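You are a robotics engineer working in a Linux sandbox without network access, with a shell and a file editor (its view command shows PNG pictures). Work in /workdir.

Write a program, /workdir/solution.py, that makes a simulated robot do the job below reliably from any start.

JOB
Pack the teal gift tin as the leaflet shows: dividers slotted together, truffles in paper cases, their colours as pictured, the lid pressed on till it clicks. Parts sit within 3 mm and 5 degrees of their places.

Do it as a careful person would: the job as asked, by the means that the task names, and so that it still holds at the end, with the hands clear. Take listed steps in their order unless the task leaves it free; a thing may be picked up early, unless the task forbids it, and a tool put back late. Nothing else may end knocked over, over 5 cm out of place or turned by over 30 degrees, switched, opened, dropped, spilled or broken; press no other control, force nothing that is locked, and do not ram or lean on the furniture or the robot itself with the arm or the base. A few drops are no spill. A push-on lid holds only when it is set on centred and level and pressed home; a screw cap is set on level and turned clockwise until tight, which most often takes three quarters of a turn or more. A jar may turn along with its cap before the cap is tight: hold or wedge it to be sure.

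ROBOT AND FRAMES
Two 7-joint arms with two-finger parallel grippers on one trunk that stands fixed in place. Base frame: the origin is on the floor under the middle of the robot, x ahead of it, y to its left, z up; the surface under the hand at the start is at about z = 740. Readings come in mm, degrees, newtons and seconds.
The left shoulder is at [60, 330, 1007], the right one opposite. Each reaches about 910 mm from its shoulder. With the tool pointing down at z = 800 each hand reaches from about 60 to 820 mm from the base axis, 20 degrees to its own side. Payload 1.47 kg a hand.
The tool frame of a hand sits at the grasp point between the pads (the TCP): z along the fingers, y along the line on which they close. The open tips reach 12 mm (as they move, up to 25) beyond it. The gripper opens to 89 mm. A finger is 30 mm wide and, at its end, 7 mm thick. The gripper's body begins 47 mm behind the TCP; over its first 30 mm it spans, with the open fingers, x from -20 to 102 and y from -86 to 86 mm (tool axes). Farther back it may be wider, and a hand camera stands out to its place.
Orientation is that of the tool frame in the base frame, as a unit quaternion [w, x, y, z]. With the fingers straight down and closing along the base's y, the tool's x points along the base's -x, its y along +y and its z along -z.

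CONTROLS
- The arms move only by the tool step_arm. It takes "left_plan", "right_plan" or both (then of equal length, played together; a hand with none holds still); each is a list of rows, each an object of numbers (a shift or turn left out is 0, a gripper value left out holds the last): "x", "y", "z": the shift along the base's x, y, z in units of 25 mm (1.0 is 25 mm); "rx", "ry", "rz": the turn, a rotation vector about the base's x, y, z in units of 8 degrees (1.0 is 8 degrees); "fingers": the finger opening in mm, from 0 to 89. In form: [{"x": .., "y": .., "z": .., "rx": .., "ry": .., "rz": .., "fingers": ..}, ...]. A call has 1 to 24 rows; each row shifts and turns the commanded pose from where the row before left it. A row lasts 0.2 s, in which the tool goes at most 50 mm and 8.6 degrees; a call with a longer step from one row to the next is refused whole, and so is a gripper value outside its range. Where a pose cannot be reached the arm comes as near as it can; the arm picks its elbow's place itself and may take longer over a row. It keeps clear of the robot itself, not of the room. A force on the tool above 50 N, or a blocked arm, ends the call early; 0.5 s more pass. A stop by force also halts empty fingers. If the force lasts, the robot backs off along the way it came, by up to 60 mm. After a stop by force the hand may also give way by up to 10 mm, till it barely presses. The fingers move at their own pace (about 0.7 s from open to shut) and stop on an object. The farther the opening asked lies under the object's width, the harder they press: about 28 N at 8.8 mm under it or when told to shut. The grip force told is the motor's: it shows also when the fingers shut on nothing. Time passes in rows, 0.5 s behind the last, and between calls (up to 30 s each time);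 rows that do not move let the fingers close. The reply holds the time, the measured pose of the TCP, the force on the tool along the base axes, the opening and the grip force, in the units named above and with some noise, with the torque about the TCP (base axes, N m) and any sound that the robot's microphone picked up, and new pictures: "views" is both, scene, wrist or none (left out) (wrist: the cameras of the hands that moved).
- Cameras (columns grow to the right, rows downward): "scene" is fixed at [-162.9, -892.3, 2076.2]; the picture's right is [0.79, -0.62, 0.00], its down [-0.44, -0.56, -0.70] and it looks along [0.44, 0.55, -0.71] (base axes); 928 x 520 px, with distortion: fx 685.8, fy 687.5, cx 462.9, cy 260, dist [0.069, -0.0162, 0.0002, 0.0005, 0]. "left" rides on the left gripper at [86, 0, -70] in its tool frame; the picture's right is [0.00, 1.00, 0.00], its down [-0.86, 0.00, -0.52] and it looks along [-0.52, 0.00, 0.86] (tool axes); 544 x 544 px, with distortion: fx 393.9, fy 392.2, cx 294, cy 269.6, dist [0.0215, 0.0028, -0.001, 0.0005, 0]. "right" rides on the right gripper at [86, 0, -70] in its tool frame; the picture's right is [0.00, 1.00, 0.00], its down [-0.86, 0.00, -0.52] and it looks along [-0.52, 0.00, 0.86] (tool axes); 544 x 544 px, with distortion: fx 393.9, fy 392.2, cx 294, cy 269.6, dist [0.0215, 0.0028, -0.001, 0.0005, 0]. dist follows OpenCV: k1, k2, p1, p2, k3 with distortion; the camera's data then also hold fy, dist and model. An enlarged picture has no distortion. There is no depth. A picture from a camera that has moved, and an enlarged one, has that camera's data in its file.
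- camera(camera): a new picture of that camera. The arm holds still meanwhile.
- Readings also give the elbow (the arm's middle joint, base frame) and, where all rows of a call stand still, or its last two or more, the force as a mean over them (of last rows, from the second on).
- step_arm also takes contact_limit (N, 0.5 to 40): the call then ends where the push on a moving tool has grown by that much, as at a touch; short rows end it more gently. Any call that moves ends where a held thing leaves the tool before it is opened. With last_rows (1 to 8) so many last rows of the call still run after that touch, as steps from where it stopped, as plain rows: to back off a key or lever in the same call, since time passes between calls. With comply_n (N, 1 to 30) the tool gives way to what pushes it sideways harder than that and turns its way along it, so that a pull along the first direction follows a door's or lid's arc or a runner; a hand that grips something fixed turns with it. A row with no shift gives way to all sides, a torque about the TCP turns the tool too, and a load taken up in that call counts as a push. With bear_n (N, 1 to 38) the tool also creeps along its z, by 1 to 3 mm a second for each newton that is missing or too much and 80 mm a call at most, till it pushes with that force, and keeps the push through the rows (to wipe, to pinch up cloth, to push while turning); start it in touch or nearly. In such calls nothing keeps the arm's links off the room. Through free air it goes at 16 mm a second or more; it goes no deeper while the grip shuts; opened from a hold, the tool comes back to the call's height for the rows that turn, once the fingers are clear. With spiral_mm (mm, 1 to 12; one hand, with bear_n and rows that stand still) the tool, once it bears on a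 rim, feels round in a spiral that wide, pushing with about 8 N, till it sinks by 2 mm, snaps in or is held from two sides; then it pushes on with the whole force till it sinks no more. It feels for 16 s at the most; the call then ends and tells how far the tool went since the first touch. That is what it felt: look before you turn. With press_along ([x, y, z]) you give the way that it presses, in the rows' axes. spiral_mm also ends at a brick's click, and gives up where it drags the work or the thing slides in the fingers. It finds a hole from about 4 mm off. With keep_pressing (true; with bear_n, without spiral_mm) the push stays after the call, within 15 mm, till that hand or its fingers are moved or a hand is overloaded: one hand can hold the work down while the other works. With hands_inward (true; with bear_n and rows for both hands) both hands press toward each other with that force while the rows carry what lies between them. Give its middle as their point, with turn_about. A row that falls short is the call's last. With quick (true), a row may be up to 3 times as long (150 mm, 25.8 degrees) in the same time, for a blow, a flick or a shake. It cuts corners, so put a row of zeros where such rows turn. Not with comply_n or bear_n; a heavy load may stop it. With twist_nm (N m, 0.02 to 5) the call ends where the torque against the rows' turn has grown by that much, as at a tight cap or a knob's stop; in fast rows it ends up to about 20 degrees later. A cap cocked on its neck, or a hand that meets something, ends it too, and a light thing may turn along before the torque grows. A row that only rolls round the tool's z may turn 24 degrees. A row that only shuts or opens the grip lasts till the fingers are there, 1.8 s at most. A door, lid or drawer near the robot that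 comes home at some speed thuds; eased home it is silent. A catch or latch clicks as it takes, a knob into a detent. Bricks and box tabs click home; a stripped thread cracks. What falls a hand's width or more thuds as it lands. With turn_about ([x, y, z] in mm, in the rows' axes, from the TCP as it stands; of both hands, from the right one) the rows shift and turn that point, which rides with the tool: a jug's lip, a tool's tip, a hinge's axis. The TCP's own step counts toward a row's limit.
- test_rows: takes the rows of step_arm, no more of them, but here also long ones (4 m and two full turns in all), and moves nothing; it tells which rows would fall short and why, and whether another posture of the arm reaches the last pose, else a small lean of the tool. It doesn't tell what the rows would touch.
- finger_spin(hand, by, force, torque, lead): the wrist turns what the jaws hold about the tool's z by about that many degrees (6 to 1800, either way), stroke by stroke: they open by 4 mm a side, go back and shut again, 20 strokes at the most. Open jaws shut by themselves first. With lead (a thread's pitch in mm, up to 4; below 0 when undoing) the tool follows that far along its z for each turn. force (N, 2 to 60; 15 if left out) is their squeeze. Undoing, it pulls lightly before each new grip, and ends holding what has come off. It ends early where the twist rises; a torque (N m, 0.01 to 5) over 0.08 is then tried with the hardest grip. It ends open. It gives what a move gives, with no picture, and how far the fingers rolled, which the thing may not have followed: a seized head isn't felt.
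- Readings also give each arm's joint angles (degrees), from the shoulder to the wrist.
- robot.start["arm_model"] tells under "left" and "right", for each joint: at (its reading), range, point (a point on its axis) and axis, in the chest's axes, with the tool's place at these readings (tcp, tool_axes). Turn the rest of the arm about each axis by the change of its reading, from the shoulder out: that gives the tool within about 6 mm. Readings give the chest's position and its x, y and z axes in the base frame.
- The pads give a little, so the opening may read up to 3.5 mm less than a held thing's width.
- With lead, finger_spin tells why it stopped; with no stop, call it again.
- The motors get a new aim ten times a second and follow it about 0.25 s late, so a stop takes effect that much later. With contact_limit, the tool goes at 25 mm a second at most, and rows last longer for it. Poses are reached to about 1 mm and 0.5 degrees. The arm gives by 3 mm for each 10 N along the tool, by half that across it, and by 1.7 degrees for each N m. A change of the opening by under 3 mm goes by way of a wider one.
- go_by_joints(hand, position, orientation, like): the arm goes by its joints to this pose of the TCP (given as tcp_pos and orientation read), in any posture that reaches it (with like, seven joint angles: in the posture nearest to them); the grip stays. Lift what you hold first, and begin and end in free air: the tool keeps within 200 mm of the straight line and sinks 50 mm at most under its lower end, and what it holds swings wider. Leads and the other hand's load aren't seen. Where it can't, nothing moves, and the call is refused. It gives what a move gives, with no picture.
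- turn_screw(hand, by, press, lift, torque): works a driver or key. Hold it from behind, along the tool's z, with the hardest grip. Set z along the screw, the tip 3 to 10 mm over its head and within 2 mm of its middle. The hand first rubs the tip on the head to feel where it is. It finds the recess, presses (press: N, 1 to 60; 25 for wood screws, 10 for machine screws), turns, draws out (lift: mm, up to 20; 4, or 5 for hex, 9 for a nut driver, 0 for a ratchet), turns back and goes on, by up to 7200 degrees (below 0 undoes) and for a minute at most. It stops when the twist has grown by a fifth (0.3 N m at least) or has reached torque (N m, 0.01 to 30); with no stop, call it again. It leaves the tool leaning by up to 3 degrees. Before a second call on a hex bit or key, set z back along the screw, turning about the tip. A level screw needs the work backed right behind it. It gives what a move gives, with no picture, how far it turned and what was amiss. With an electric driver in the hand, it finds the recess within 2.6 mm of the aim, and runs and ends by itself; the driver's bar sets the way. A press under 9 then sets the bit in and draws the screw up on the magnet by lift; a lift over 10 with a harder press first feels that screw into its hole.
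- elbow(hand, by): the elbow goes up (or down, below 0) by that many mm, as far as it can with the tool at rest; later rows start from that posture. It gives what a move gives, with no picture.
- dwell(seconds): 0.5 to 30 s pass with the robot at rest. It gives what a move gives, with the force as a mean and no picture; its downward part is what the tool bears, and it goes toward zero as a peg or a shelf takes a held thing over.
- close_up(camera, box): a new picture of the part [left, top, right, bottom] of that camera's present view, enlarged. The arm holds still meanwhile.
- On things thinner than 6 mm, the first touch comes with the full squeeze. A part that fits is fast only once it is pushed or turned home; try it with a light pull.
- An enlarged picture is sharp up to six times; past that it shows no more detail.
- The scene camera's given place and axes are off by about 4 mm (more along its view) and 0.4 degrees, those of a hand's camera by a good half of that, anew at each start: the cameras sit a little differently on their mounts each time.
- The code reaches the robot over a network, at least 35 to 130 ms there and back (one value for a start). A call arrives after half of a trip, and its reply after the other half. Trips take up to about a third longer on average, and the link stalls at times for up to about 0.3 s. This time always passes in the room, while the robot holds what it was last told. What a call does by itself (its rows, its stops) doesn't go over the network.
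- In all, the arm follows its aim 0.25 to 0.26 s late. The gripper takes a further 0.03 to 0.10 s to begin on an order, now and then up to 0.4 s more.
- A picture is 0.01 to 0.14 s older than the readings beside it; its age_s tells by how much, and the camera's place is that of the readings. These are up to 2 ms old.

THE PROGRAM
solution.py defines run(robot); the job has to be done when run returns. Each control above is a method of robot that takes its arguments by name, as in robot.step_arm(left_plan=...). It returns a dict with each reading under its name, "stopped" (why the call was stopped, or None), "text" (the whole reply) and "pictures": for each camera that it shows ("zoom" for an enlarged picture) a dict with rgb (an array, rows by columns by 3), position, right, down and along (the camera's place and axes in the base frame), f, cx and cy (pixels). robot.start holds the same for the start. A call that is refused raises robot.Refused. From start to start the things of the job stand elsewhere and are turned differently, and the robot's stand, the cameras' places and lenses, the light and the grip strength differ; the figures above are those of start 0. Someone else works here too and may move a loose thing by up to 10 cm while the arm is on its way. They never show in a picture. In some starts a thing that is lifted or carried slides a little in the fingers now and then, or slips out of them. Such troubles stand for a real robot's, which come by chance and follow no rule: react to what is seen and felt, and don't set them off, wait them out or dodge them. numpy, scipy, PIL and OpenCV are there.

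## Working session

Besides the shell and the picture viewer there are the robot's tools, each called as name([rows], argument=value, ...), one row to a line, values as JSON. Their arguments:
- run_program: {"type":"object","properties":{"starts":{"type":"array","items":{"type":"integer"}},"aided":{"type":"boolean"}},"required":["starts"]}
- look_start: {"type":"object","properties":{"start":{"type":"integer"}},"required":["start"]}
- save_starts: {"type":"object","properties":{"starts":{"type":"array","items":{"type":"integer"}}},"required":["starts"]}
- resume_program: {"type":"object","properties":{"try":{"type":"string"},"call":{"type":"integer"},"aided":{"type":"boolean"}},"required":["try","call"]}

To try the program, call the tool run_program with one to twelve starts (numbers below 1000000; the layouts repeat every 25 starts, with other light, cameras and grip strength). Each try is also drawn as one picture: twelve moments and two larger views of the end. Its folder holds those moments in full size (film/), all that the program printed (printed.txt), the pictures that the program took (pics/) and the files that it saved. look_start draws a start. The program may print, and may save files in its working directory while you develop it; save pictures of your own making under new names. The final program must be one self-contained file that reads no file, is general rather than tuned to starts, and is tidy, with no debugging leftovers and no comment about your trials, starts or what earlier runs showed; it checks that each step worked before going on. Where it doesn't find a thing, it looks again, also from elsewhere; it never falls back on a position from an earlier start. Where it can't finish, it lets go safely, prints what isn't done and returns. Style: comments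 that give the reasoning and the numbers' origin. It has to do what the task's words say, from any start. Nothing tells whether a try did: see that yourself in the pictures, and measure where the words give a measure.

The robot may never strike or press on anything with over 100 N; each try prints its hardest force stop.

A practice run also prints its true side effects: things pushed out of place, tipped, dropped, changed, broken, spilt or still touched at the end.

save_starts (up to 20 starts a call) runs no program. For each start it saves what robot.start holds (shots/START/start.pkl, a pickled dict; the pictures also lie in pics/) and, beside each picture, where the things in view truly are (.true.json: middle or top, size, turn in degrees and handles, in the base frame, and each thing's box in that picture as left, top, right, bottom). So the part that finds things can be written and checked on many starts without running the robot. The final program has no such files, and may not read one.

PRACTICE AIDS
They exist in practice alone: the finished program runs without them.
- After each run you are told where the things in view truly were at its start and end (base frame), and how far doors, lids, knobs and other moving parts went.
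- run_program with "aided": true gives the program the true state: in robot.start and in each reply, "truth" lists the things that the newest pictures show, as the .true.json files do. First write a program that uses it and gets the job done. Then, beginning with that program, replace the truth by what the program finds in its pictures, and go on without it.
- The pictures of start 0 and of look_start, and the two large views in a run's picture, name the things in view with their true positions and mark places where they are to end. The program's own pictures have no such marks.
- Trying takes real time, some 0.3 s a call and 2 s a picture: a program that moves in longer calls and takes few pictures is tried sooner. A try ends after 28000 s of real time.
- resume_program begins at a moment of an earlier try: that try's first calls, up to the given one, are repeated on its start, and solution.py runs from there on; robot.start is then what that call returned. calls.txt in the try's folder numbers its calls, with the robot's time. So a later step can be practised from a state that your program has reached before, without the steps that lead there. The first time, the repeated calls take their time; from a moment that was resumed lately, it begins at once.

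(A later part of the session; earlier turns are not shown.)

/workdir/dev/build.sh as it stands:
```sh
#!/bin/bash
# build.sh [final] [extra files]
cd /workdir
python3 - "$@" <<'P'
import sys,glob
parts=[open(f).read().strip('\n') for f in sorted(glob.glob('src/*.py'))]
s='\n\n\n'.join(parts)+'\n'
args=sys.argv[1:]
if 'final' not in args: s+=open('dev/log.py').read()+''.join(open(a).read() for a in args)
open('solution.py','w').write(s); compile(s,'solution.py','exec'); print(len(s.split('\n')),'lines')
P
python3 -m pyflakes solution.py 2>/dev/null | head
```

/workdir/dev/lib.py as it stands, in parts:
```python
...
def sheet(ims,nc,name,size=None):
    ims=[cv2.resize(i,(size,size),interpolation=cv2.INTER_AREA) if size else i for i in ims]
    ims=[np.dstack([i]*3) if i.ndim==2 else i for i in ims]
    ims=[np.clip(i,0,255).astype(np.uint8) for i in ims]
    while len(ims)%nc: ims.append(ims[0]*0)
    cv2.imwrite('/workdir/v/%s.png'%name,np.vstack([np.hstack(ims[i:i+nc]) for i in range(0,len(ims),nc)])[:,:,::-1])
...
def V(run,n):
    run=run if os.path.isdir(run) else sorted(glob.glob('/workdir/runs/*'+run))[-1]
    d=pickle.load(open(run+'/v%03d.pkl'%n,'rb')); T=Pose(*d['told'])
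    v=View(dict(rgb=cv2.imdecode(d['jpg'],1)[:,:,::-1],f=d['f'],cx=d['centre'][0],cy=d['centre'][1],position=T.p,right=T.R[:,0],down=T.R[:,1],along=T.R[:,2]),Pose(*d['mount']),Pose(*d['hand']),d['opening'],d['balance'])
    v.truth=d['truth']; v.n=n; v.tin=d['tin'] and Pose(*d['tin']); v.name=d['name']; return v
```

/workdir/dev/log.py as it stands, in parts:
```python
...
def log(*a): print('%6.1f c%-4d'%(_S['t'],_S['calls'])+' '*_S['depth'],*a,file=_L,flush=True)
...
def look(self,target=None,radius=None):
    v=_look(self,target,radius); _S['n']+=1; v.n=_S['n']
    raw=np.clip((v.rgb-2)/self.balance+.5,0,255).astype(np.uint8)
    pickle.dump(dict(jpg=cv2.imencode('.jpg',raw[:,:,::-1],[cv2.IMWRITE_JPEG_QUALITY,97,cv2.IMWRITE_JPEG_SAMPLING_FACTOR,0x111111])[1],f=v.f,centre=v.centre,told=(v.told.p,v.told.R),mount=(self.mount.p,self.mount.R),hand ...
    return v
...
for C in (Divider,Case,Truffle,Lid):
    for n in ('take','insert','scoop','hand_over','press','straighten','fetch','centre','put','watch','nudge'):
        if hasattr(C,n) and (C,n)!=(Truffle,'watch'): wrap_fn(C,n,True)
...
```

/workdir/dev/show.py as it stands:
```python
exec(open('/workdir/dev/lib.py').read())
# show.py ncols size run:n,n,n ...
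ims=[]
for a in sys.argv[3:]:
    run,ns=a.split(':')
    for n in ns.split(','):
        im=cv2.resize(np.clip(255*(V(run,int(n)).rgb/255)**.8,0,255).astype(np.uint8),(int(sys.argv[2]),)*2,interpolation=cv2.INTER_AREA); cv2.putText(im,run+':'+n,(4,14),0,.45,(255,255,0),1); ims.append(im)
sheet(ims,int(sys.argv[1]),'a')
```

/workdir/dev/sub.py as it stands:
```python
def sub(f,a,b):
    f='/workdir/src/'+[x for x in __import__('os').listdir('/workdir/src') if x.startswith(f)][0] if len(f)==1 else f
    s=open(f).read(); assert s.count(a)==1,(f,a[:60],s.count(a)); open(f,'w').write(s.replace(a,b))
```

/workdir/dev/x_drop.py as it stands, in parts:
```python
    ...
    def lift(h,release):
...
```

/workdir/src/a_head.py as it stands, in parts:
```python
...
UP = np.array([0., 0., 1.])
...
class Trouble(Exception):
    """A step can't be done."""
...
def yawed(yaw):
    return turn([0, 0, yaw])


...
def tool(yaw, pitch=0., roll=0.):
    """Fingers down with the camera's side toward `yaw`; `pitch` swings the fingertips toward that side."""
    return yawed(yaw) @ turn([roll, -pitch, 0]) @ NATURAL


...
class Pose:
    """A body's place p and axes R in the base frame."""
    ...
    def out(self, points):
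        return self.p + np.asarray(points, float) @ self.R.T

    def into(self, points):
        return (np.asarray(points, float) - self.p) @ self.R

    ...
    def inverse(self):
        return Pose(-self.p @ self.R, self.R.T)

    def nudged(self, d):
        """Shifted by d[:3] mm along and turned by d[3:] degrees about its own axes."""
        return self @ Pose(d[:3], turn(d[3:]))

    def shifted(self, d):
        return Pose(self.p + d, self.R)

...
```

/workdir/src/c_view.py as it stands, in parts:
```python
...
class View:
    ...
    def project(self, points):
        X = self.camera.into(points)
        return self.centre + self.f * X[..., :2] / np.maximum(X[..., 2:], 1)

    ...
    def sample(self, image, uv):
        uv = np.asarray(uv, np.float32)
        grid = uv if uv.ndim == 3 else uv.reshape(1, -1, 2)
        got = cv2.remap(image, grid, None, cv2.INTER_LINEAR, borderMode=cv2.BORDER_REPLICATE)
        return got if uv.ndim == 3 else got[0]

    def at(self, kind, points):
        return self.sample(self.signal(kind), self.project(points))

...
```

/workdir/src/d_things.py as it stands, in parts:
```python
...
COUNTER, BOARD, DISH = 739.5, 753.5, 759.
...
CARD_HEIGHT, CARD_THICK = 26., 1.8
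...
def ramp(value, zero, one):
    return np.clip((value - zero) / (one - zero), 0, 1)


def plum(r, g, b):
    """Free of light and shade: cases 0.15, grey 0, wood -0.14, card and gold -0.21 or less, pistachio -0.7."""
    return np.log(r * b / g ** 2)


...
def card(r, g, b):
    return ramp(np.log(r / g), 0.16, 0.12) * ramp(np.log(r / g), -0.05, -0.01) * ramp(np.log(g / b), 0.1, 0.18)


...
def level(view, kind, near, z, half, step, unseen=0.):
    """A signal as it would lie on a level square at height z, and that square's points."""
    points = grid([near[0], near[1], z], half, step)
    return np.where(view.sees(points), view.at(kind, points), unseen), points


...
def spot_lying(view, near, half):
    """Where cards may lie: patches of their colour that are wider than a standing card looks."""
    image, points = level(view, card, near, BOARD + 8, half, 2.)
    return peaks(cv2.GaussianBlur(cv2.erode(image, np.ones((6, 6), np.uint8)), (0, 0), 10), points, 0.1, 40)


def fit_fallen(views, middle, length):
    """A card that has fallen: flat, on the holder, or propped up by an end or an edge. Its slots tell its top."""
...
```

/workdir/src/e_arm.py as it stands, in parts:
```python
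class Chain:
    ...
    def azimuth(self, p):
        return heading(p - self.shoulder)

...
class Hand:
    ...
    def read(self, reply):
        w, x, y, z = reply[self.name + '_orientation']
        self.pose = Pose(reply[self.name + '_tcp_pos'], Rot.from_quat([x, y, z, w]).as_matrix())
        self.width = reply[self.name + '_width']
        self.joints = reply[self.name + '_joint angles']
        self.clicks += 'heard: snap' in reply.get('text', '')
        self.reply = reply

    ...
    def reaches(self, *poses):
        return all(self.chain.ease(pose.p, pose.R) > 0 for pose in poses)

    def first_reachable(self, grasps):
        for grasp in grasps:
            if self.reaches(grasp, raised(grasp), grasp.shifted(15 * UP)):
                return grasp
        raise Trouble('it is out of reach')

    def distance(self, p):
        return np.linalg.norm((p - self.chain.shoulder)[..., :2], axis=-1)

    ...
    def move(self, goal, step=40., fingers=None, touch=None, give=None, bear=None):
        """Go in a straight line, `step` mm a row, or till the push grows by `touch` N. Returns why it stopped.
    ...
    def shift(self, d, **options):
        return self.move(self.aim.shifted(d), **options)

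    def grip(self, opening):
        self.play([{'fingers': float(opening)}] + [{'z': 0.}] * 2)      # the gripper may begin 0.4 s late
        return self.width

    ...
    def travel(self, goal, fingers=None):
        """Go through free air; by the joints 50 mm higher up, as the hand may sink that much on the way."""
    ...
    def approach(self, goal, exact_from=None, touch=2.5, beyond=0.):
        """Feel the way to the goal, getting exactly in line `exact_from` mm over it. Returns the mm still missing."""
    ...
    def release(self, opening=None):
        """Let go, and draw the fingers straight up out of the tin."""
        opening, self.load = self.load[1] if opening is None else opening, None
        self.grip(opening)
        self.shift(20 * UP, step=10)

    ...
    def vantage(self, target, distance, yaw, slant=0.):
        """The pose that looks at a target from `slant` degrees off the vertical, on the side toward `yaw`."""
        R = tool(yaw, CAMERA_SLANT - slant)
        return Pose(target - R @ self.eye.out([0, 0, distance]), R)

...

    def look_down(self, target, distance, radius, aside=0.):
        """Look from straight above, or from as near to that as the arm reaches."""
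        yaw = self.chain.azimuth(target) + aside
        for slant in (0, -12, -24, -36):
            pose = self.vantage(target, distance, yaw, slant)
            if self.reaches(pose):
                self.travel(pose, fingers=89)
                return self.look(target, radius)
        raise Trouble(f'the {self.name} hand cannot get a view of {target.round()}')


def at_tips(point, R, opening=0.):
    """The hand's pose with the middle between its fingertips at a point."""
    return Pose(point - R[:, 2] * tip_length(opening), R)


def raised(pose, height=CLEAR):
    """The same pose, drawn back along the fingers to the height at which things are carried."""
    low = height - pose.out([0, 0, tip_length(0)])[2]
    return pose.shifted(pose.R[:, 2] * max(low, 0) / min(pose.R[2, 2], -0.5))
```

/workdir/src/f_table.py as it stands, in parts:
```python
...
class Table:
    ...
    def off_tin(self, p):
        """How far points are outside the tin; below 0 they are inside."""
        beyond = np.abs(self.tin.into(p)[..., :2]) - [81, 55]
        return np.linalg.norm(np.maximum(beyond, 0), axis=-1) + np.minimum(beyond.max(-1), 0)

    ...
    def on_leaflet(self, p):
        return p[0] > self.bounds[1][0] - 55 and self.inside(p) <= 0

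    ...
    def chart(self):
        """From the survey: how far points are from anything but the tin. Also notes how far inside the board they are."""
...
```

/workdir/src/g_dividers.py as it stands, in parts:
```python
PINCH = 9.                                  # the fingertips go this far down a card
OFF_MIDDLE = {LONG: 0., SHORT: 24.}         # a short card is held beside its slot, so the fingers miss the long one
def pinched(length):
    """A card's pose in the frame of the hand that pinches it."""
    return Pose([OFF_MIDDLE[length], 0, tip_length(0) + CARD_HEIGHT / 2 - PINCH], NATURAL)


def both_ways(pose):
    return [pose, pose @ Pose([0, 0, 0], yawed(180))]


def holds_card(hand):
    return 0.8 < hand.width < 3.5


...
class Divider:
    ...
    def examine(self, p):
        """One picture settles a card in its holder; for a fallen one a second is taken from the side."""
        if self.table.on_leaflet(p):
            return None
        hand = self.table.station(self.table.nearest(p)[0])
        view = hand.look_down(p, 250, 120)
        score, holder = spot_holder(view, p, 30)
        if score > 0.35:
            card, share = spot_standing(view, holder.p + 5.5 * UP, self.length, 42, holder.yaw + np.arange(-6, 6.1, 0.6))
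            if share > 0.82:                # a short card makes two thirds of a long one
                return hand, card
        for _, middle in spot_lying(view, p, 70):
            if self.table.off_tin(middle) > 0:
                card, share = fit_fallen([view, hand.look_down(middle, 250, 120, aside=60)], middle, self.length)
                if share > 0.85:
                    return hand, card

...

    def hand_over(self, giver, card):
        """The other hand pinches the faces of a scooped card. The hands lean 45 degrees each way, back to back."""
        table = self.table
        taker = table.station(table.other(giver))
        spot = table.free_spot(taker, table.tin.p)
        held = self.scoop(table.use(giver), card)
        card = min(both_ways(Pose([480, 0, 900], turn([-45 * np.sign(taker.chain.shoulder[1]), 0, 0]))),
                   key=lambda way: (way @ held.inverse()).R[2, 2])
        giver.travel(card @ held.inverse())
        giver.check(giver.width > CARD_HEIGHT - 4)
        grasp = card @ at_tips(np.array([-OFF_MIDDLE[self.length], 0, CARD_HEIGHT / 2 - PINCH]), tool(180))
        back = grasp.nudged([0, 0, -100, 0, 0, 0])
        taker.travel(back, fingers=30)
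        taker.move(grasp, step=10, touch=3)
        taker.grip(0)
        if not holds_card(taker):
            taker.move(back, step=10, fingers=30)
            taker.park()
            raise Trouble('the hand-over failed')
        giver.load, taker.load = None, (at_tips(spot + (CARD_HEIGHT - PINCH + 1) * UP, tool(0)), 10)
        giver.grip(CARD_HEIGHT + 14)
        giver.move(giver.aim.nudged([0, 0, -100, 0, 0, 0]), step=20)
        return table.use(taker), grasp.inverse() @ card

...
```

```bash
cd /workdir; f(){ grep -E 'fit_fallen|spot_standing|approach|grip left 2|\* |! ' runs/034_start$1/log.txt | tail -n +$2 | head -$3 | cut -c8-150; }; echo 8; grep -E 'fit_fallen|spot_standing' runs/034_start8/log.txt | grep -v "^.\{14\} \{2,\}=" | head -8 | cut -c8-150; echo 1;  grep -E 'fit_fallen|spot_standing' runs/034_start1/log.txt | head -6 | cut -c8-150; echo 2; grep -m1 -B2 -A8 '> scoop the second' runs/034_start2/log.txt | cut -c8-150; echo 18; grep -A9 '> scoop' runs/034_start18/log.txt | cut -c8-150 | head -44; grep -B30 'will not go in' runs/034_start18/log.txt | grep -E 'spot_held|push' | cut -c8-150 | head -5
```

```text
8
c56   = spot_standing v020 (<795.0,224.4,771.0 y-90.0 t0.0> 0.98) TRUE long divider [795.0, 225.0, 771.0] y-90.0 t0
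c70   = spot_standing v022 (<723.5,250.4,771.0 y-89.6 t0.0> 0.68) TRUE short divider [724.0, 225.0, 771.0] y-90.0 t0
c72   = fit_fallen (v022 v023) (<774.8,225.4,763.7 y90.4 t85.8> 0.71) TRUE long divider [775.0, 225.0, 767.0] y-90.0 t90
c74   = fit_fallen (v022 v024) (<774.6,224.9,766.3 y89.7 t83.1> 0.76) TRUE long divider [775.0, 225.0, 767.0] y-90.0 t90
c76   = fit_fallen (v022 v025) (<774.6,225.0,766.4 y89.7 t89.2> 0.81) TRUE long divider [775.0, 225.0, 767.0] y-90.0 t90
c80   = fit_fallen (v026 v027) (<712.6,8.1,761.9 y89.8 t89.3> 0.58) TRUE gift tin [589.0, 10.0, 776.0] y-90.0 t0
c82   = fit_fallen (v026 v028) (<799.4,9.2,754.5 y-90.0 t23.2> 0.65) TRUE dark truffle [714.0, -167.0, 774.0] y-90.0 t0
c87   = fit_fallen (v029 v030) (<707.0,-23.2,772.1 y-90.0 t31.0> 0.46) TRUE gift tin [589.0, 10.0, 776.0] y-90.0 t0
1
c104  = fit_fallen (v032 v033) (<745.9,-87.7,782.6 y90.9 t0.4> 0.54) TRUE gift tin [613.0, -65.0, 776.0] y20.0 t0
c107  = fit_fallen (v032 v034) (<756.1,-58.5,762.9 y90.8 t87.7> 0.62) TRUE gift tin [613.0, -65.0, 776.0] y20.0 t0
c155  = spot_standing v046 (<835.4,160.7,771.0 y-89.2 t0.0> 0.99) TRUE long divider [836.0, 161.0, 771.0] y-89.0 t0
c180  = fit_fallen (v048 v049) (<750.4,-69.2,781.0 y-88.7 t29.7> 0.49) TRUE gift tin [612.0, -49.0, 776.0] y60.0 t0
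c183  = fit_fallen (v048 v050) (<750.6,-38.5,779.7 y91.0 t31.3> 0.44) TRUE gift tin [612.0, -49.0, 776.0] y60.0 t0
c199  = spot_standing v056 (<824.3,180.9,771.0 y-7.8 t0.0> 0.16) TRUE short divider [803.0, 159.0, 771.0] y-89.0 t0
2
c222  > hand_over the second short divider left <710.0,261.2,758.9 y109.9 t64.6>
c224   = free_spot  right [535.4  34.6 753.1] -> [ 544.  -112.   753.5] 
c224   > scoop the second short divider left <710.0,261.2,758.9 y109.9 t64.6>
c230    = approach left <684.7,304.8,777.3 y109.9 t25.4> 10 -> 8.57 err [ 0.3 -0.2]
c231    = grip left 34.00 -> 33.80 0.0N
c236    = approach left <718.3,211.7,778.2 y-70.1 t25.4> 10 -> 21.53 err [-6.9 -1.5]
c237    = grip left 34.00 -> 33.80 0.2N
c238   ! scoop Trouble('the fingers missed the fallen card')
c238  ! hand_over Trouble('the fingers missed the fallen card')
c243  = inspect  -> v048 TRUE tin [535.0, 34.0, 776.0] y89.0 (est-true [0.4 0.6]); l[ 0  0 19] y0 t0 s[26  0 19] y0 t0
c243  = done the second short divider v048 False None
18
c228   > scoop the long divider left <692.5,340.3,767.0 y94.9 t89.3>
c231    = approach left <685.8,415.6,787.5 y94.9 t0.7> 10 -> 21.39 err [-0.2 -0.3]
c232    = grip left 34.00 -> 33.60 0.1N
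c243    = approach left <698.7,265.2,788.1 y-85.1 t0.7> 10 -> 4.56 err [0.2 0.3]
c246    = grip left 20.00 -> 25.10 11.7N
c248   = scoop -> <-75.5,-0.1,25.6 y0.1 t89.8> 
c255   = grip right 0 -> 2.10 23.9N
c256   = grip left 40.00 -> 39.90 0.1N
c259  = hand_over -> (right <0.0,0.0,28.3 y180.0 t0.0>) 
c259  > insert the long divider right <0.0,0.0,28.3 y180.0 t0.0>

c296   > scoop the first short divider left <686.6,384.8,765.6 y89.6 t89.6>
c299    = approach left <686.4,335.6,787.2 y-90.4 t0.9> 10 -> 21.25 err [0.9 0.5]
c300    = grip left 34.00 -> 34.50 0.1N
c304    = approach left <687.1,434.6,785.8 y89.6 t0.9> 10 -> 22.18 err [ 0.1 -1.1]
c305    = grip left 34.00 -> 34.50 0.1N
c306   ! scoop Trouble('the fingers missed the fallen card')
c306  ! hand_over Trouble('the fingers missed the fallen card')
c311  = inspect  -> v058 TRUE tin [513.0, 124.0, 776.0] y-101.0 (est-true [0.1 0.1]); l[ 0  0 19] y0 t0
c311  = done the first short divider v058 False None
c313  = spot_standing v059 (<667.2,382.6,771.0 y-88.9 t0.0> 0.97) TRUE short divider [667.0, 381.0, 771.0] y-89.0 t0

c331   > scoop the first short divider left <639.0,328.3,754.2 y100.6 t88.5>
c334    = approach left <629.3,376.7,775.4 y100.6 t1.6> 10 -> 14.44 err [-1.   0.2]
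c335    = grip left 34.00 -> 34.50 0.1N
c339    = approach left <647.6,279.4,774.6 y-79.4 t1.6> 10 -> 22.97 err [-1.1  1.7]
c340    = grip left 34.00 -> 34.50 0.1N
c341   ! scoop Trouble('the fingers missed the fallen card')
c341  ! hand_over Trouble('the fingers missed the fallen card')
c346  = inspect  -> v063 TRUE tin [513.0, 124.0, 776.0] y-101.0 (est-true [-0.  -0.1]); l[ 0  0 19] y0 t0
c346  = done the first short divider v063 False None
c348  = spot_standing v064 (<666.6,399.5,771.0 y-88.9 t0.0> 0.59) TRUE short divider [687.0, 384.0, 767.0] y-90.0 t90

c352   > scoop the first short divider left <638.8,328.2,753.7 y100.6 t88.6>
c355    = approach left <629.3,376.6,775.0 y100.6 t1.5> 10 -> 15.09 err [-0.6 -0.3]
c356    = grip left 34.00 -> 33.60 0.1N
c360    = approach left <647.4,279.3,774.0 y-79.4 t1.5> 10 -> 23.70 err [-0.9  1.8]
c361    = grip left 34.00 -> 33.60 0.1N
c362   ! scoop Trouble('the fingers missed the fallen card')
c362  ! hand_over Trouble('the fingers missed the fallen card')
c367  = inspect  -> v066 TRUE tin [513.0, 124.0, 776.0] y-101.0 (est-true [-0.2 -0.1]); l[ 0  0 19] y0 t0
c367  = done the first short divider v066 False None
c369  = spot_standing v067 (<666.5,401.1,771.0 y-88.8 t0.0> 0.57) TRUE short divider [687.0, 384.0, 767.0] y-90.0 t90

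c121    = spot_held v031 (<528.3,142.1,843.4 y-101.3 t0.3> 0.72) TRUE long divider [529.0, 142.0, 845.0] y-101.0 t0
c133    = spot_held v033 (<528.3,139.5,843.3 y-101.9 t0.1> 0.73) TRUE long divider [528.0, 140.0, 845.0] y-102.0 t1
c145    = spot_held v035 (<528.3,141.9,842.1 y-101.6 t0.2> 0.70) TRUE long divider [529.0, 142.0, 844.0] y-102.0 t0
c157    = spot_held v037 (<528.8,142.8,843.9 y-101.2 t0.2> 0.74) TRUE long divider [529.0, 143.0, 845.0] y-101.0 t1
c169    = spot_held v039 (<527.5,140.1,841.8 y-101.2 t0.2> 0.69) TRUE long divider [529.0, 139.0, 844.0] y-101.0 t1
```

```bash
cd /workdir; awk '/DROP/{p=1} p' runs/034_start18/log.txt | head -48 | cut -c8-190; python3 dev/show.py 4 400 034_start8:22,23 034_start1:56 034_start2:46 2>&1 | tail -3
```

```text
c66    DROP travel 3
c67    = grip left 0 -> 0.00 22.8N
c67   ! take Slip('it slipped out of the fingers')
c69   = inspect  -> v022 TRUE tin [528.0, 141.0, 776.0] y-101.0 (est-true [0.1 0.1]);
c69   = done the long divider v022 False None
c71   = spot_standing v023 (<702.9,353.7,771.0 y-89.5 t0.0> 0.91) TRUE long divider [706.0, 340.0, 778.0] y-90.0 t17
c71   > take the long divider left <702.9,353.7,771.0 y-89.5 t0.0>
c77    = approach left <702.9,353.7,799.3 y-89.5 t0.0> 13.00 -> -0.36 err [0.2 0.1]
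c78    = grip left 0 -> 3.70 27.2N
c79    = grip left 14.00 -> 13.60 0.1N
c80   ! take Trouble('the fingers missed the card')
c83   = inspect  -> v024 TRUE tin [528.0, 141.0, 776.0] y-101.0 (est-true [-0.  -0.1]);
c83   = done the long divider v024 False None
c86   = spot_standing v025 (<703.3,354.5,771.0 y-88.7 t0.0> 0.92) TRUE long divider [704.0, 340.0, 778.0] y-89.0 t8
c86   > take the long divider left <703.3,354.5,771.0 y-88.7 t0.0>
c89    = approach left <703.3,354.5,799.3 y-88.7 t0.0> 13.00 -> 0.14 err [0.7 0.3]
c90    = grip left 0 -> 3.40 28.3N
c92   = take -> (left <0.0,0.0,28.3 y0.0 t0.0>) 
c92   > insert the long divider left <0.0,0.0,28.3 y0.0 t0.0>
c94    = follow_tin  left -> (True v026) <528.0,141.4,752.9 y78.6 t0.1> TRUE long divider [525.0, 126.0, 850.0] y-101.0 t8
c94    > watch the long divider left <0.0,0.0,28.3 y0.0 t0.0>
c97     = spot_held v027 (<524.7,126.8,847.5 y-101.5 t8.7> 0.62) TRUE long divider [526.0, 126.0, 850.0] y-101.0 t8
c99    = watch -> <13.9,-0.0,23.6 y0.0 t8.8> 
c101   = approach left <531.4,158.3,835.2 y-101.4 t8.8> 0.00 -> 15.15 err [0.3 0.3]
c106   = follow_tin  left -> (True v028) <528.1,141.0,752.9 y78.6 t0.1> TRUE long divider [529.0, 139.0, 845.0] y-101.0 t1
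c106   > watch the long divider left <13.9,-0.0,23.6 y0.0 t8.8>
c109    = spot_held v029 (<528.0,139.7,843.2 y-101.3 t1.0> 0.68) TRUE long divider [529.0, 139.0, 845.0] y-101.0 t1
c111   = watch -> <14.5,-0.0,23.7 y-0.0 t9.9> 
c113   = approach left <531.7,158.9,834.8 y-101.4 t9.8> 0.00 -> 13.51 err [0.5 0.1]
c118   = follow_tin  left -> (True v030) <528.0,141.2,752.9 y78.6 t0.1> TRUE long divider [529.0, 142.0, 845.0] y-101.0 t0
c118   > watch the long divider left <14.5,-0.0,23.7 y-0.0 t9.9>
c121    = spot_held v031 (<528.3,142.1,843.4 y-101.3 t0.3> 0.72) TRUE long divider [529.0, 142.0, 845.0] y-101.0 t0
c123   = watch -> <14.9,-0.0,23.0 y-0.0 t9.9> 
c125   = approach left <531.8,160.2,834.1 y-101.4 t9.9> 0.00 -> 12.51 err [-0.   0.5]
c130   = follow_tin  left -> (True v032) <528.1,141.1,752.9 y78.6 t0.1> TRUE long divider [529.0, 140.0, 845.0] y-102.0 t1
c130   > watch the long divider left <14.9,-0.0,23.0 y-0.0 t9.9>
c133    = spot_held v033 (<528.3,139.5,843.3 y-101.9 t0.1> 0.73) TRUE long divider [528.0, 140.0, 845.0] y-102.0 t1
c135   = watch -> <15.6,-0.0,23.0 y-0.0 t10.0> 
c137   = approach left <531.8,159.2,833.9 y-101.4 t10.0> 0.00 -> 12.20 err [0.6 0.4]
c142   = follow_tin  left -> (True v034) <528.0,141.0,752.9 y78.6 t0.1> TRUE long divider [529.0, 142.0, 844.0] y-102.0 t0
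c142   > watch the long divider left <15.6,-0.0,23.0 y-0.0 t10.0>
c145    = spot_held v035 (<528.3,141.9,842.1 y-101.6 t0.2> 0.70) TRUE long divider [529.0, 142.0, 844.0] y-102.0 t0
c147   = watch -> <14.9,-0.0,23.4 y-0.0 t10.0> 
c149   = approach left <531.7,159.3,834.5 y-101.4 t9.9> 0.00 -> 10.93 err [-0.4 -0.1]
c154   = follow_tin  left -> (True v036) <527.8,141.0,752.9 y78.6 t0.1> TRUE long divider [530.0, 143.0, 845.0] y-101.0 t1
c154   > watch the long divider left <14.9,-0.0,23.4 y-0.0 t10.0>
c157    = spot_held v037 (<528.8,142.8,843.9 y-101.2 t0.2> 0.74) TRUE long divider [529.0, 143.0, 845.0] y-101.0 t1
c159   = watch -> <15.1,-0.0,22.9 y-0.0 t10.0> 
```

View /workdir/v/a.png

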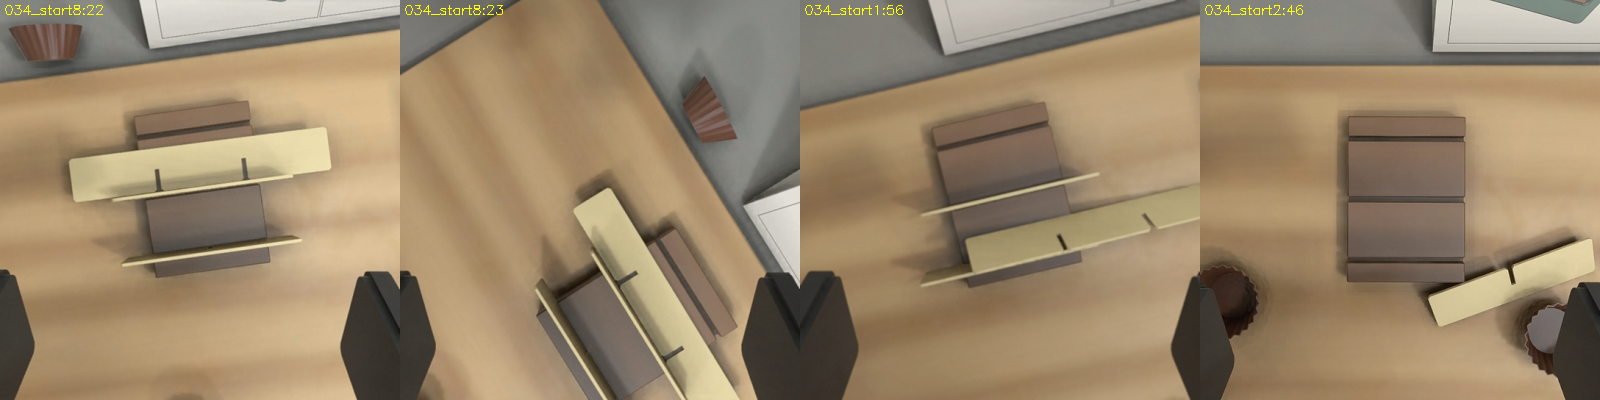

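```bash
cd /workdir; cat > dev/t_x.py <<'E'
exec(open('/workdir/dev/lib.py').read())
import re
ims=[]
for run in sorted(glob.glob('runs/03[14]_start*')):
    L=open(run+'/log.txt').read(); seen=[]
    for m in re.finditer(r'fit_fallen \(v(\d+) v(\d+)\) \(<(\S+) y\S+ t\S+> (\S+)\)',L):
        v=V(run,int(m[1])); p=np.array(eval(m[3]))
        if any(np.linalg.norm((p-q)[:2])<40 for q in seen): continue
        seen.append(p)
        cs=[t for t in v.truth if 'divider' in t['name'] and t['tilt']>20 and np.linalg.norm((np.array(t['centre'])-p)[:2])<60]
        im,pts=level(v,card,p,BOARD+8,90,2.); br=v.at(lambda r,g,b:g,pts); er=cv2.erode(im,np.ones((6,6),np.uint8))
        print(run[5:],m[1],p,'share',m[4],'TRUE' if cs else 'false','blob',['%.2f'%s for s,_ in spot_lying(v,p,70)],'g %.0f'%np.median(br[er>.5]) if (er>.5).any() else '')
        if not cs and len(ims)<8: ims+= [v.sample(v.rgb,v.project(pts)) if 0 else np.clip(v.rgb,0,255), cv2.resize(im*255,v.rgb.shape[1::-1])]
sheet(ims,4,'a',320)
E
rm -f v/a.png; python3 dev/t_x.py
```

```text
031_start4 040 [644.4 213.2 753.6] share 0.89 TRUE blob ['0.21'] g 186
031_start8 022 [776.5 225.5 766.3] share 0.96 TRUE blob ['0.33', '0.31', '0.30'] g 188
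031_start8 039 [692.5 227.3 754.3] share 0.98 TRUE blob ['0.23'] g 177
031_start8 044 [706.8 -11.7 768. ] share 0.54 false blob ['0.42'] g 158
031_start8 044 [799.6  35.7 754.8] share 0.55 false blob ['0.35', '0.32', '0.31'] g 158
031_start8 047 [706.8  33.6 770. ] share 0.61 false blob ['0.38', '0.29'] g 145
031_start8 081 [644.9 311.1 753.2] share 0.98 TRUE blob ['0.22'] g 184
034_start1 032 [745.9 -87.7 782.6] share 0.54 false blob ['0.20', '0.11'] g 144
034_start1 048 [750.6 -38.5 779.7] share 0.44 false blob ['0.28', '0.18'] g 135
034_start1 056 [773.6 111.3 774.5] share 0.77 TRUE blob ['0.18', '0.14'] g 133
034_start1 066 [828.3 -52.4 764.1] share 0.62 false blob ['0.31'] g 135
034_start18 043 [692.5 340.3 767. ] share 0.91 TRUE blob ['0.31', '0.31', '0.30'] g 181
034_start18 056 [686.6 384.8 765.6] share 0.98 TRUE blob ['0.26'] g 190
034_start18 061 [639.  328.3 754.2] share 0.92 TRUE blob ['0.30', '0.20'] g 182
034_start2 046 [710.  261.2 758.9] share 0.97 TRUE blob [] g 189
034_start20 038 [697.2 277.5 765.8] share 0.99 TRUE blob ['0.27'] g 182
034_start8 022 [774.8 225.4 763.7] share 0.71 TRUE blob ['0.32', '0.32'] g 185
034_start8 026 [712.6   8.1 761.9] share 0.58 false blob ['0.42', '0.30', '0.24'] g 155
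034_start8 026 [799.4   9.2 754.5] share 0.65 false blob ['0.37', '0.32'] g 154
034_start8 066 [751.1 -63.1 757.2] share 0.61 false blob ['0.52', '0.48'] g 132
034_start8 081 [747.   43.1 737.8] share 0.32 false blob ['0.44', '0.36', '0.28'] g 159
034_start8 087 [737.9 -23.6 799.2] share 0.30 false blob ['0.40', '0.22'] g 153
034_start8 161 [750.6  86.5 755.5] share 0.55 false blob ['0.34', '0.34'] g 146
```

View /workdir/v/a.png

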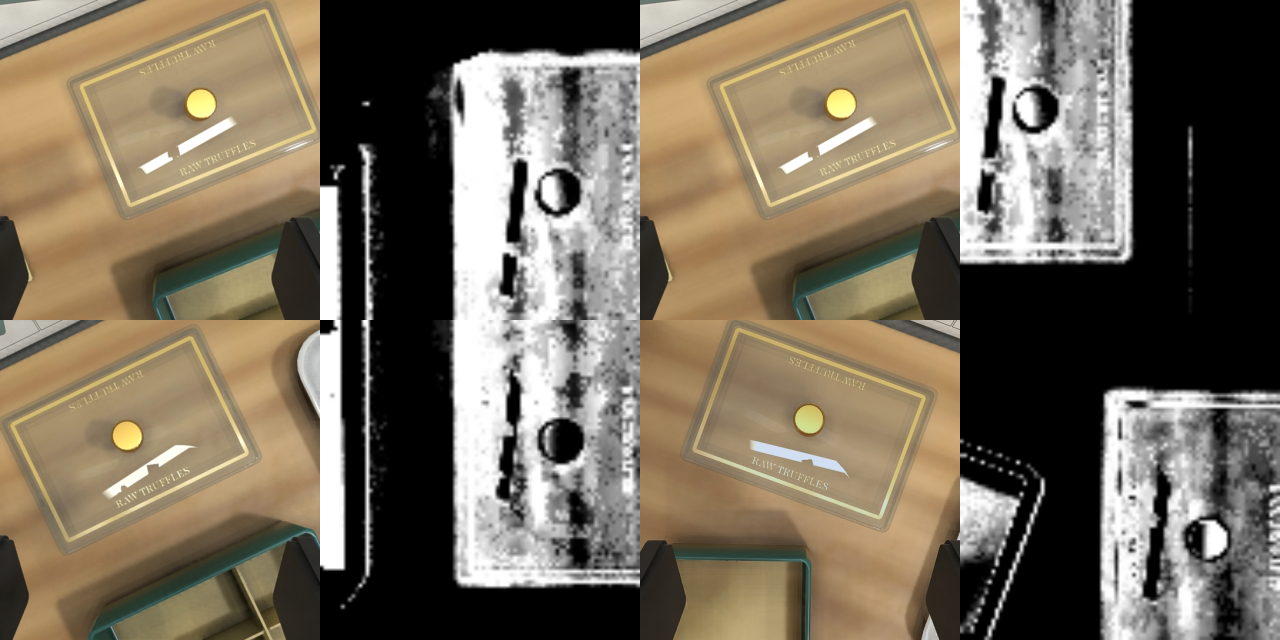

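```bash
cd /workdir; sed -i "s|'g %.0f'%np.median(br\[er>.5\])|str(np.percentile(v.at(lambda r,g,b:np.dstack([np.log(r/g),np.log(g/b),plum(r,g,b)]),pts)[er>.5],[10,50,90],axis=0).T.round(2).ravel())|" dev/t_x.py; python3 dev/t_x.py | sed 's/\[[^]]*\] share//; s/blob \[[^]]*\]//'; sed -n '/^def peaks/,/^def /p' src/c_view.py
```

```text
031_start4 040  0.89 TRUE  [ 0.08  0.09  0.11  0.32  0.33  0.35 -0.25 -0.24 -0.22]
031_start8 022  0.96 TRUE  [ 0.08  0.08  0.09  0.31  0.33  0.34 -0.25 -0.24 -0.22]
031_start8 039  0.98 TRUE  [ 0.08  0.08  0.09  0.3   0.32  0.34 -0.26 -0.24 -0.22]
031_start8 044  0.54 false  [ 0.09  0.11  0.13  0.22  0.26  0.32 -0.24 -0.14 -0.11]
031_start8 044  0.55 false  [ 0.1   0.12  0.13  0.23  0.25  0.28 -0.16 -0.13 -0.11]
031_start8 047  0.61 false  [ 0.07  0.11  0.13  0.22  0.26  0.34 -0.26 -0.14 -0.11]
031_start8 081  0.98 TRUE  [ 0.08  0.08  0.09  0.31  0.32  0.33 -0.25 -0.24 -0.23]
034_start1 032  0.54 false  [ 0.1   0.13  0.13  0.21  0.24  0.35 -0.23 -0.12 -0.09]
034_start1 048  0.44 false  [ 0.04  0.12  0.13  0.19  0.23  0.27 -0.17 -0.12 -0.1 ]
034_start1 056  0.77 TRUE  [ 0.11  0.12  0.13  0.38  0.4   0.41 -0.3  -0.28 -0.26]
034_start1 066  0.62 false  [ 0.11  0.13  0.13  0.21  0.23  0.26 -0.15 -0.1  -0.09]
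034_start18 043  0.91 TRUE  [ 0.09  0.09  0.1   0.3   0.31  0.34 -0.24 -0.22 -0.21]
034_start18 056  0.98 TRUE  [ 0.09  0.09  0.1   0.3   0.32  0.34 -0.24 -0.23 -0.21]
034_start18 061  0.92 TRUE  [ 0.09  0.09  0.1   0.3   0.32  0.33 -0.24 -0.22 -0.21]
034_start2 046  0.97 TRUE  [ 0.09  0.09  0.1   0.3   0.31  0.32 -0.22 -0.21 -0.21]
034_start20 038  0.99 TRUE  [ 0.09  0.09  0.1   0.3   0.32  0.33 -0.24 -0.23 -0.2 ]
034_start8 022  0.71 TRUE  [ 0.08  0.09  0.1   0.31  0.33  0.34 -0.25 -0.24 -0.22]
034_start8 026  0.58 false  [ 0.1   0.12  0.13  0.22  0.25  0.31 -0.21 -0.13 -0.11]
034_start8 026  0.65 false  [ 0.1   0.12  0.13  0.22  0.25  0.28 -0.17 -0.13 -0.1 ]
034_start8 066  0.61 false  [ 0.1   0.12  0.13  0.19  0.21  0.26 -0.15 -0.09 -0.06]
034_start8 081  0.32 false  [ 0.1   0.12  0.13  0.22  0.26  0.33 -0.22 -0.13 -0.11]
034_start8 087  0.30 false  [ 0.09  0.12  0.13  0.22  0.25  0.29 -0.2  -0.13 -0.11]
034_start8 161  0.55 false  [ 0.11  0.12  0.13  0.23  0.26  0.39 -0.28 -0.13 -0.1 ]
def peaks(score, points, least, apart):
    """The grid's points where the score tops `least` and all within `apart` mm, best first."""
    tops = (score > least) & (score == ndimage.maximum_filter(score, 5))
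    return distinct(list(zip(score[tops], points[tops])), apart)


def distinct(finds, apart):
```

```bash
cd /workdir; grep -n "card," src/d_things.py src/f_table.py src/[h-k]*.py | grep -v '"""' | head; cat > /tmp/e.py <<'E'
exec(open('dev/sub.py').read())
sub('d','''    return ramp(np.log(r / g), 0.16, 0.12) * ramp(np.log(r / g), -0.05, -0.01) * ramp(np.log(g / b), 0.1, 0.18)''',
'''    return ramp(np.log(r / g), 0.17, 0.14) * ramp(np.log(r / g), -0.03, 0.02) * ramp(plum(r, g, b), -0.15, -0.19)''')
sub('g','''    return 0.8 < hand.width < 3.5
''','''    return 0.8 < hand.width < 2.8


def along_card(hand, frames, opening=0.):
    """The hand's pose with its fingertips at one of these frames. To reach far it leans about the card's length."""
    for lean in range(0, 28, 2):
        for frame in frames:
            grasp = frame @ at_tips(np.zeros(3), tool(0, roll=-np.sign(frame.into(hand.chain.shoulder)[1]) * lean), opening)
            if hand.reaches(grasp, raised(grasp), grasp.shifted(15 * UP)):
                return grasp
    raise Trouble('the card is out of reach')
''')
sub('e','''    def first_reachable(self, grasps):
        for grasp in grasps:
            if self.reaches(grasp, raised(grasp), grasp.shifted(15 * UP)):
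                return grasp
        raise Trouble('it is out of reach')

''','')
s=open('src/g_dividers.py').read()
a=s[s.index('        for _, middle in spot_lying(view, p, 70):'):s.index('    def hand_over(')]
sub('g',a,'''        for _, middle in spot_lying(view, p, 70)[:2]:
            if self.table.off_tin(middle) > 0 and not self.table.on_leaflet(middle):
                card, share = fit_fallen([view, hand.look_down(middle, 250, 120, aside=60)], middle, self.length)
                if share > 0.7:
                    return hand, card

    def take(self, hand, card):
        """Pinch a standing card by its top edge."""
        edge, opening = Pose(card.out([0, 0, CARD_HEIGHT / 2 - PINCH]), yawed(card.yaw)), 14 + card.tilt / 3
        grasp = along_card(hand, [way.shifted(-OFF_MIDDLE[self.length] * way.R[:, 0]) for way in both_ways(edge)])
        hand.travel(raised(grasp), fingers=opening)
        if hand.approach(grasp, PINCH + 4) < 3:
            hand.grip(0)
        if not holds_card(hand):
            hemmed_in = card.tilt > 0 or 2.8 < hand.width < 5           # that is two cards
            hand.release(opening)
            if hemmed_in:
                self.draw_out(hand, card)
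            raise Trouble('the fingers missed the card')
        hand.lift(10)
        return hand, pinched(self.length)

    def scoop(self, hand, card):
        """Take a flat card across its width, at an end, with the camera pointing off that end."""
        for way in sorted(both_ways(card), key=lambda way: hand.distance(way.out([self.length / 2, 0, 0]))):
            end = way.nudged([self.length / 2 - 2, 0, 0, -90 * np.sign(way.R[2, 1]), 0, 0])
            grasp = along_card(hand, [end.shifted(-4 * end.R[:, 2])], CARD_HEIGHT)
            hand.travel(raised(grasp), fingers=CARD_HEIGHT + 8)
            missing = hand.approach(grasp, 10, touch=1.5)
            if 1.5 < missing < 8:           # the fingers ride up on so thin a thing unless they bear on the ground
                hand.move(hand.aim, bear=2)
                hand.move(hand.aim, bear=2, fingers=CARD_HEIGHT - 6)
            if missing < 8 and abs(hand.grip(CARD_HEIGHT - 6) - CARD_HEIGHT) < 2.5:
                held = hand.pose.inverse() @ way
                hand.lift(CARD_HEIGHT + 8)
                return held
            hand.release(CARD_HEIGHT + 8)
        self.draw_out(hand, card)
        raise Trouble('the fingers missed the fallen card')

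    def draw_out(self, hand, card):
        """Rest the fingertips on a card that is hemmed in, and draw it along its length to the more open side."""
        table, room = self.table, self.table.chart()

        def space(way):
            points = way.out([[self.length / 2 + x, 0, 0] for x in (20, 40, 60)])
            return np.minimum.reduce([room(points), table.off_tin(points), table.inside(points)]).sum()
        way = max(both_ways(Pose(card.p, yawed(card.yaw))), key=space)
        rest = along_card(hand, both_ways(way))
        hand.travel(raised(rest), fingers=0)
        hand.approach(rest, touch=1.5, beyond=4)
        hand.move(hand.aim, bear=2)
        hand.shift(40 * way.R[:, 0], step=4, bear=2)
        hand.shift(20 * UP)

''')
sub('e','''        yaw = self.chain.azimuth(target) + aside
        for slant in (0, -12, -24, -36):
            pose = self.vantage(target, distance, yaw, slant)
            if self.reaches(pose):
                self.travel(pose, fingers=89)
                return self.look(target, radius)
''','''        for slant in (0, -12, -24, -36):
            for yaw in self.chain.azimuth(target) + np.array([1, -1, 0.5, -0.5]) * aside:
                pose = self.vantage(target, distance, yaw, slant)
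                if self.reaches(pose):
                    self.travel(pose, fingers=89)
                    return self.look(target, radius)
''')
sub('dev/log.py',"'scoop',","'scoop','draw_out',")
E
python3 /tmp/e.py; python3 dev/t_x.py | cut -c1-100; dev/build.sh dev/x_drop.py
```

```text
src/d_things.py:192:    image, points = level(view, card, near, BOARD + 8, half, 2.)
src/d_things.py:199:    image, points = level(views[0], card, middle, BOARD + 8, length / 2 + 70, 1.5)
031_start4 040 [644.4 213.2 753.6] share 0.89 TRUE blob ['0.20'] [ 0.08  0.09  0.11  0.32  0.33  0.3
031_start8 022 [776.5 225.5 766.3] share 0.96 TRUE blob ['0.33', '0.30', '0.29'] [ 0.08  0.09  0.1  
031_start8 039 [692.5 227.3 754.3] share 0.98 TRUE blob ['0.24'] [ 0.08  0.08  0.09  0.3   0.32  0.3
031_start8 044 [706.8 -11.7 768. ] share 0.54 false blob [] [ 0.06  0.08  0.09  0.31  0.32  0.33 -0.
031_start8 044 [799.6  35.7 754.8] share 0.55 false blob [] [ 0.11  0.11  0.12  0.59  0.59  0.59 -0.
031_start8 047 [706.8  33.6 770. ] share 0.61 false blob [] [ 0.06  0.08  0.09  0.3   0.33  0.36 -0.
031_start8 081 [644.9 311.1 753.2] share 0.98 TRUE blob ['0.23'] [ 0.08  0.08  0.09  0.31  0.32  0.3
034_start1 032 [745.9 -87.7 782.6] share 0.54 false blob [] [ 0.12  0.13  0.14  0.33  0.35  0.37 -0.
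034_start1 048 [750.6 -38.5 779.7] share 0.44 false blob [] [ 0.1   0.13  0.13  0.38  0.39  0.55 -0.
034_start1 056 [773.6 111.3 774.5] share 0.77 TRUE blob ['0.23', '0.16'] [ 0.11  0.12  0.13  0.38  0
034_start1 066 [828.3 -52.4 764.1] share 0.62 false blob [] 
034_start18 043 [692.5 340.3 767. ] share 0.91 TRUE blob ['0.32', '0.32', '0.28'] [ 0.09  0.09  0.1 
034_start18 056 [686.6 384.8 765.6] share 0.98 TRUE blob ['0.24'] [ 0.09  0.09  0.1   0.3   0.32  0.
034_start18 061 [639.  328.3 754.2] share 0.92 TRUE blob ['0.25', '0.20'] [ 0.09  0.09  0.1   0.3   
034_start2 046 [710.  261.2 758.9] share 0.97 TRUE blob [] [ 0.09  0.09  0.1   0.3   0.31  0.32 -0.2
034_start20 038 [697.2 277.5 765.8] share 0.99 TRUE blob ['0.25'] [ 0.09  0.09  0.1   0.3   0.32  0.
034_start8 022 [774.8 225.4 763.7] share 0.71 TRUE blob ['0.33', '0.31', '0.28'] [ 0.08  0.09  0.1  
034_start8 026 [712.6   8.1 761.9] share 0.58 false blob [] [ 0.12  0.12  0.13  0.57  0.58  0.59 -0.
034_start8 026 [799.4   9.2 754.5] share 0.65 false blob [] [ 0.12  0.12  0.13  0.58  0.58  0.59 -0.
034_start8 066 [751.1 -63.1 757.2] share 0.61 false blob [] 
034_start8 081 [747.   43.1 737.8] share 0.32 false blob [] [ 0.03  0.05  0.07  0.5   0.52  0.55 -0.
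034_start8 087 [737.9 -23.6 799.2] share 0.30 false blob [] 
034_start8 161 [750.6  86.5 755.5] share 0.55 false blob [] [ 0.06  0.08  0.11  0.5   0.53  0.56 -0.
1955 lines
```

```bash
cd /workdir; cat > /tmp/e.py <<'E'
exec(open('dev/sub.py').read())
sub('e','''    def look_down(self, target, distance, radius, aside=0.):
        """Look from straight above, or from as near to that as the arm reaches."""
        for slant in (0, -12, -24, -36):
''','''    def look_down(self, target, distance, radius, aside=0., slant=0):
        """Look from straight above, or at a slant from the robot's side; more so where the arm doesn't reach."""
        for slant in range(-slant, -49, -12):
''')
sub('g','''                card, share = fit_fallen([view, hand.look_down(middle, 250, 120, aside=60)], middle, self.length)
''','''                views = [hand.look_down(middle, 250, 120), hand.look_down(middle, 250, 120, aside=40, slant=24)]
                card, share = fit_fallen(views, middle, self.length)
''')
sub('g','''for a fallen one a second is taken from the side."""''','''a fallen one takes two more."""''')
sub('g','''card in its holder; a fallen''','''card in its holder; a fallen''')
E
python3 /tmp/e.py; dev/build.sh dev/x_drop.py
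```

```text
1956 lines
```

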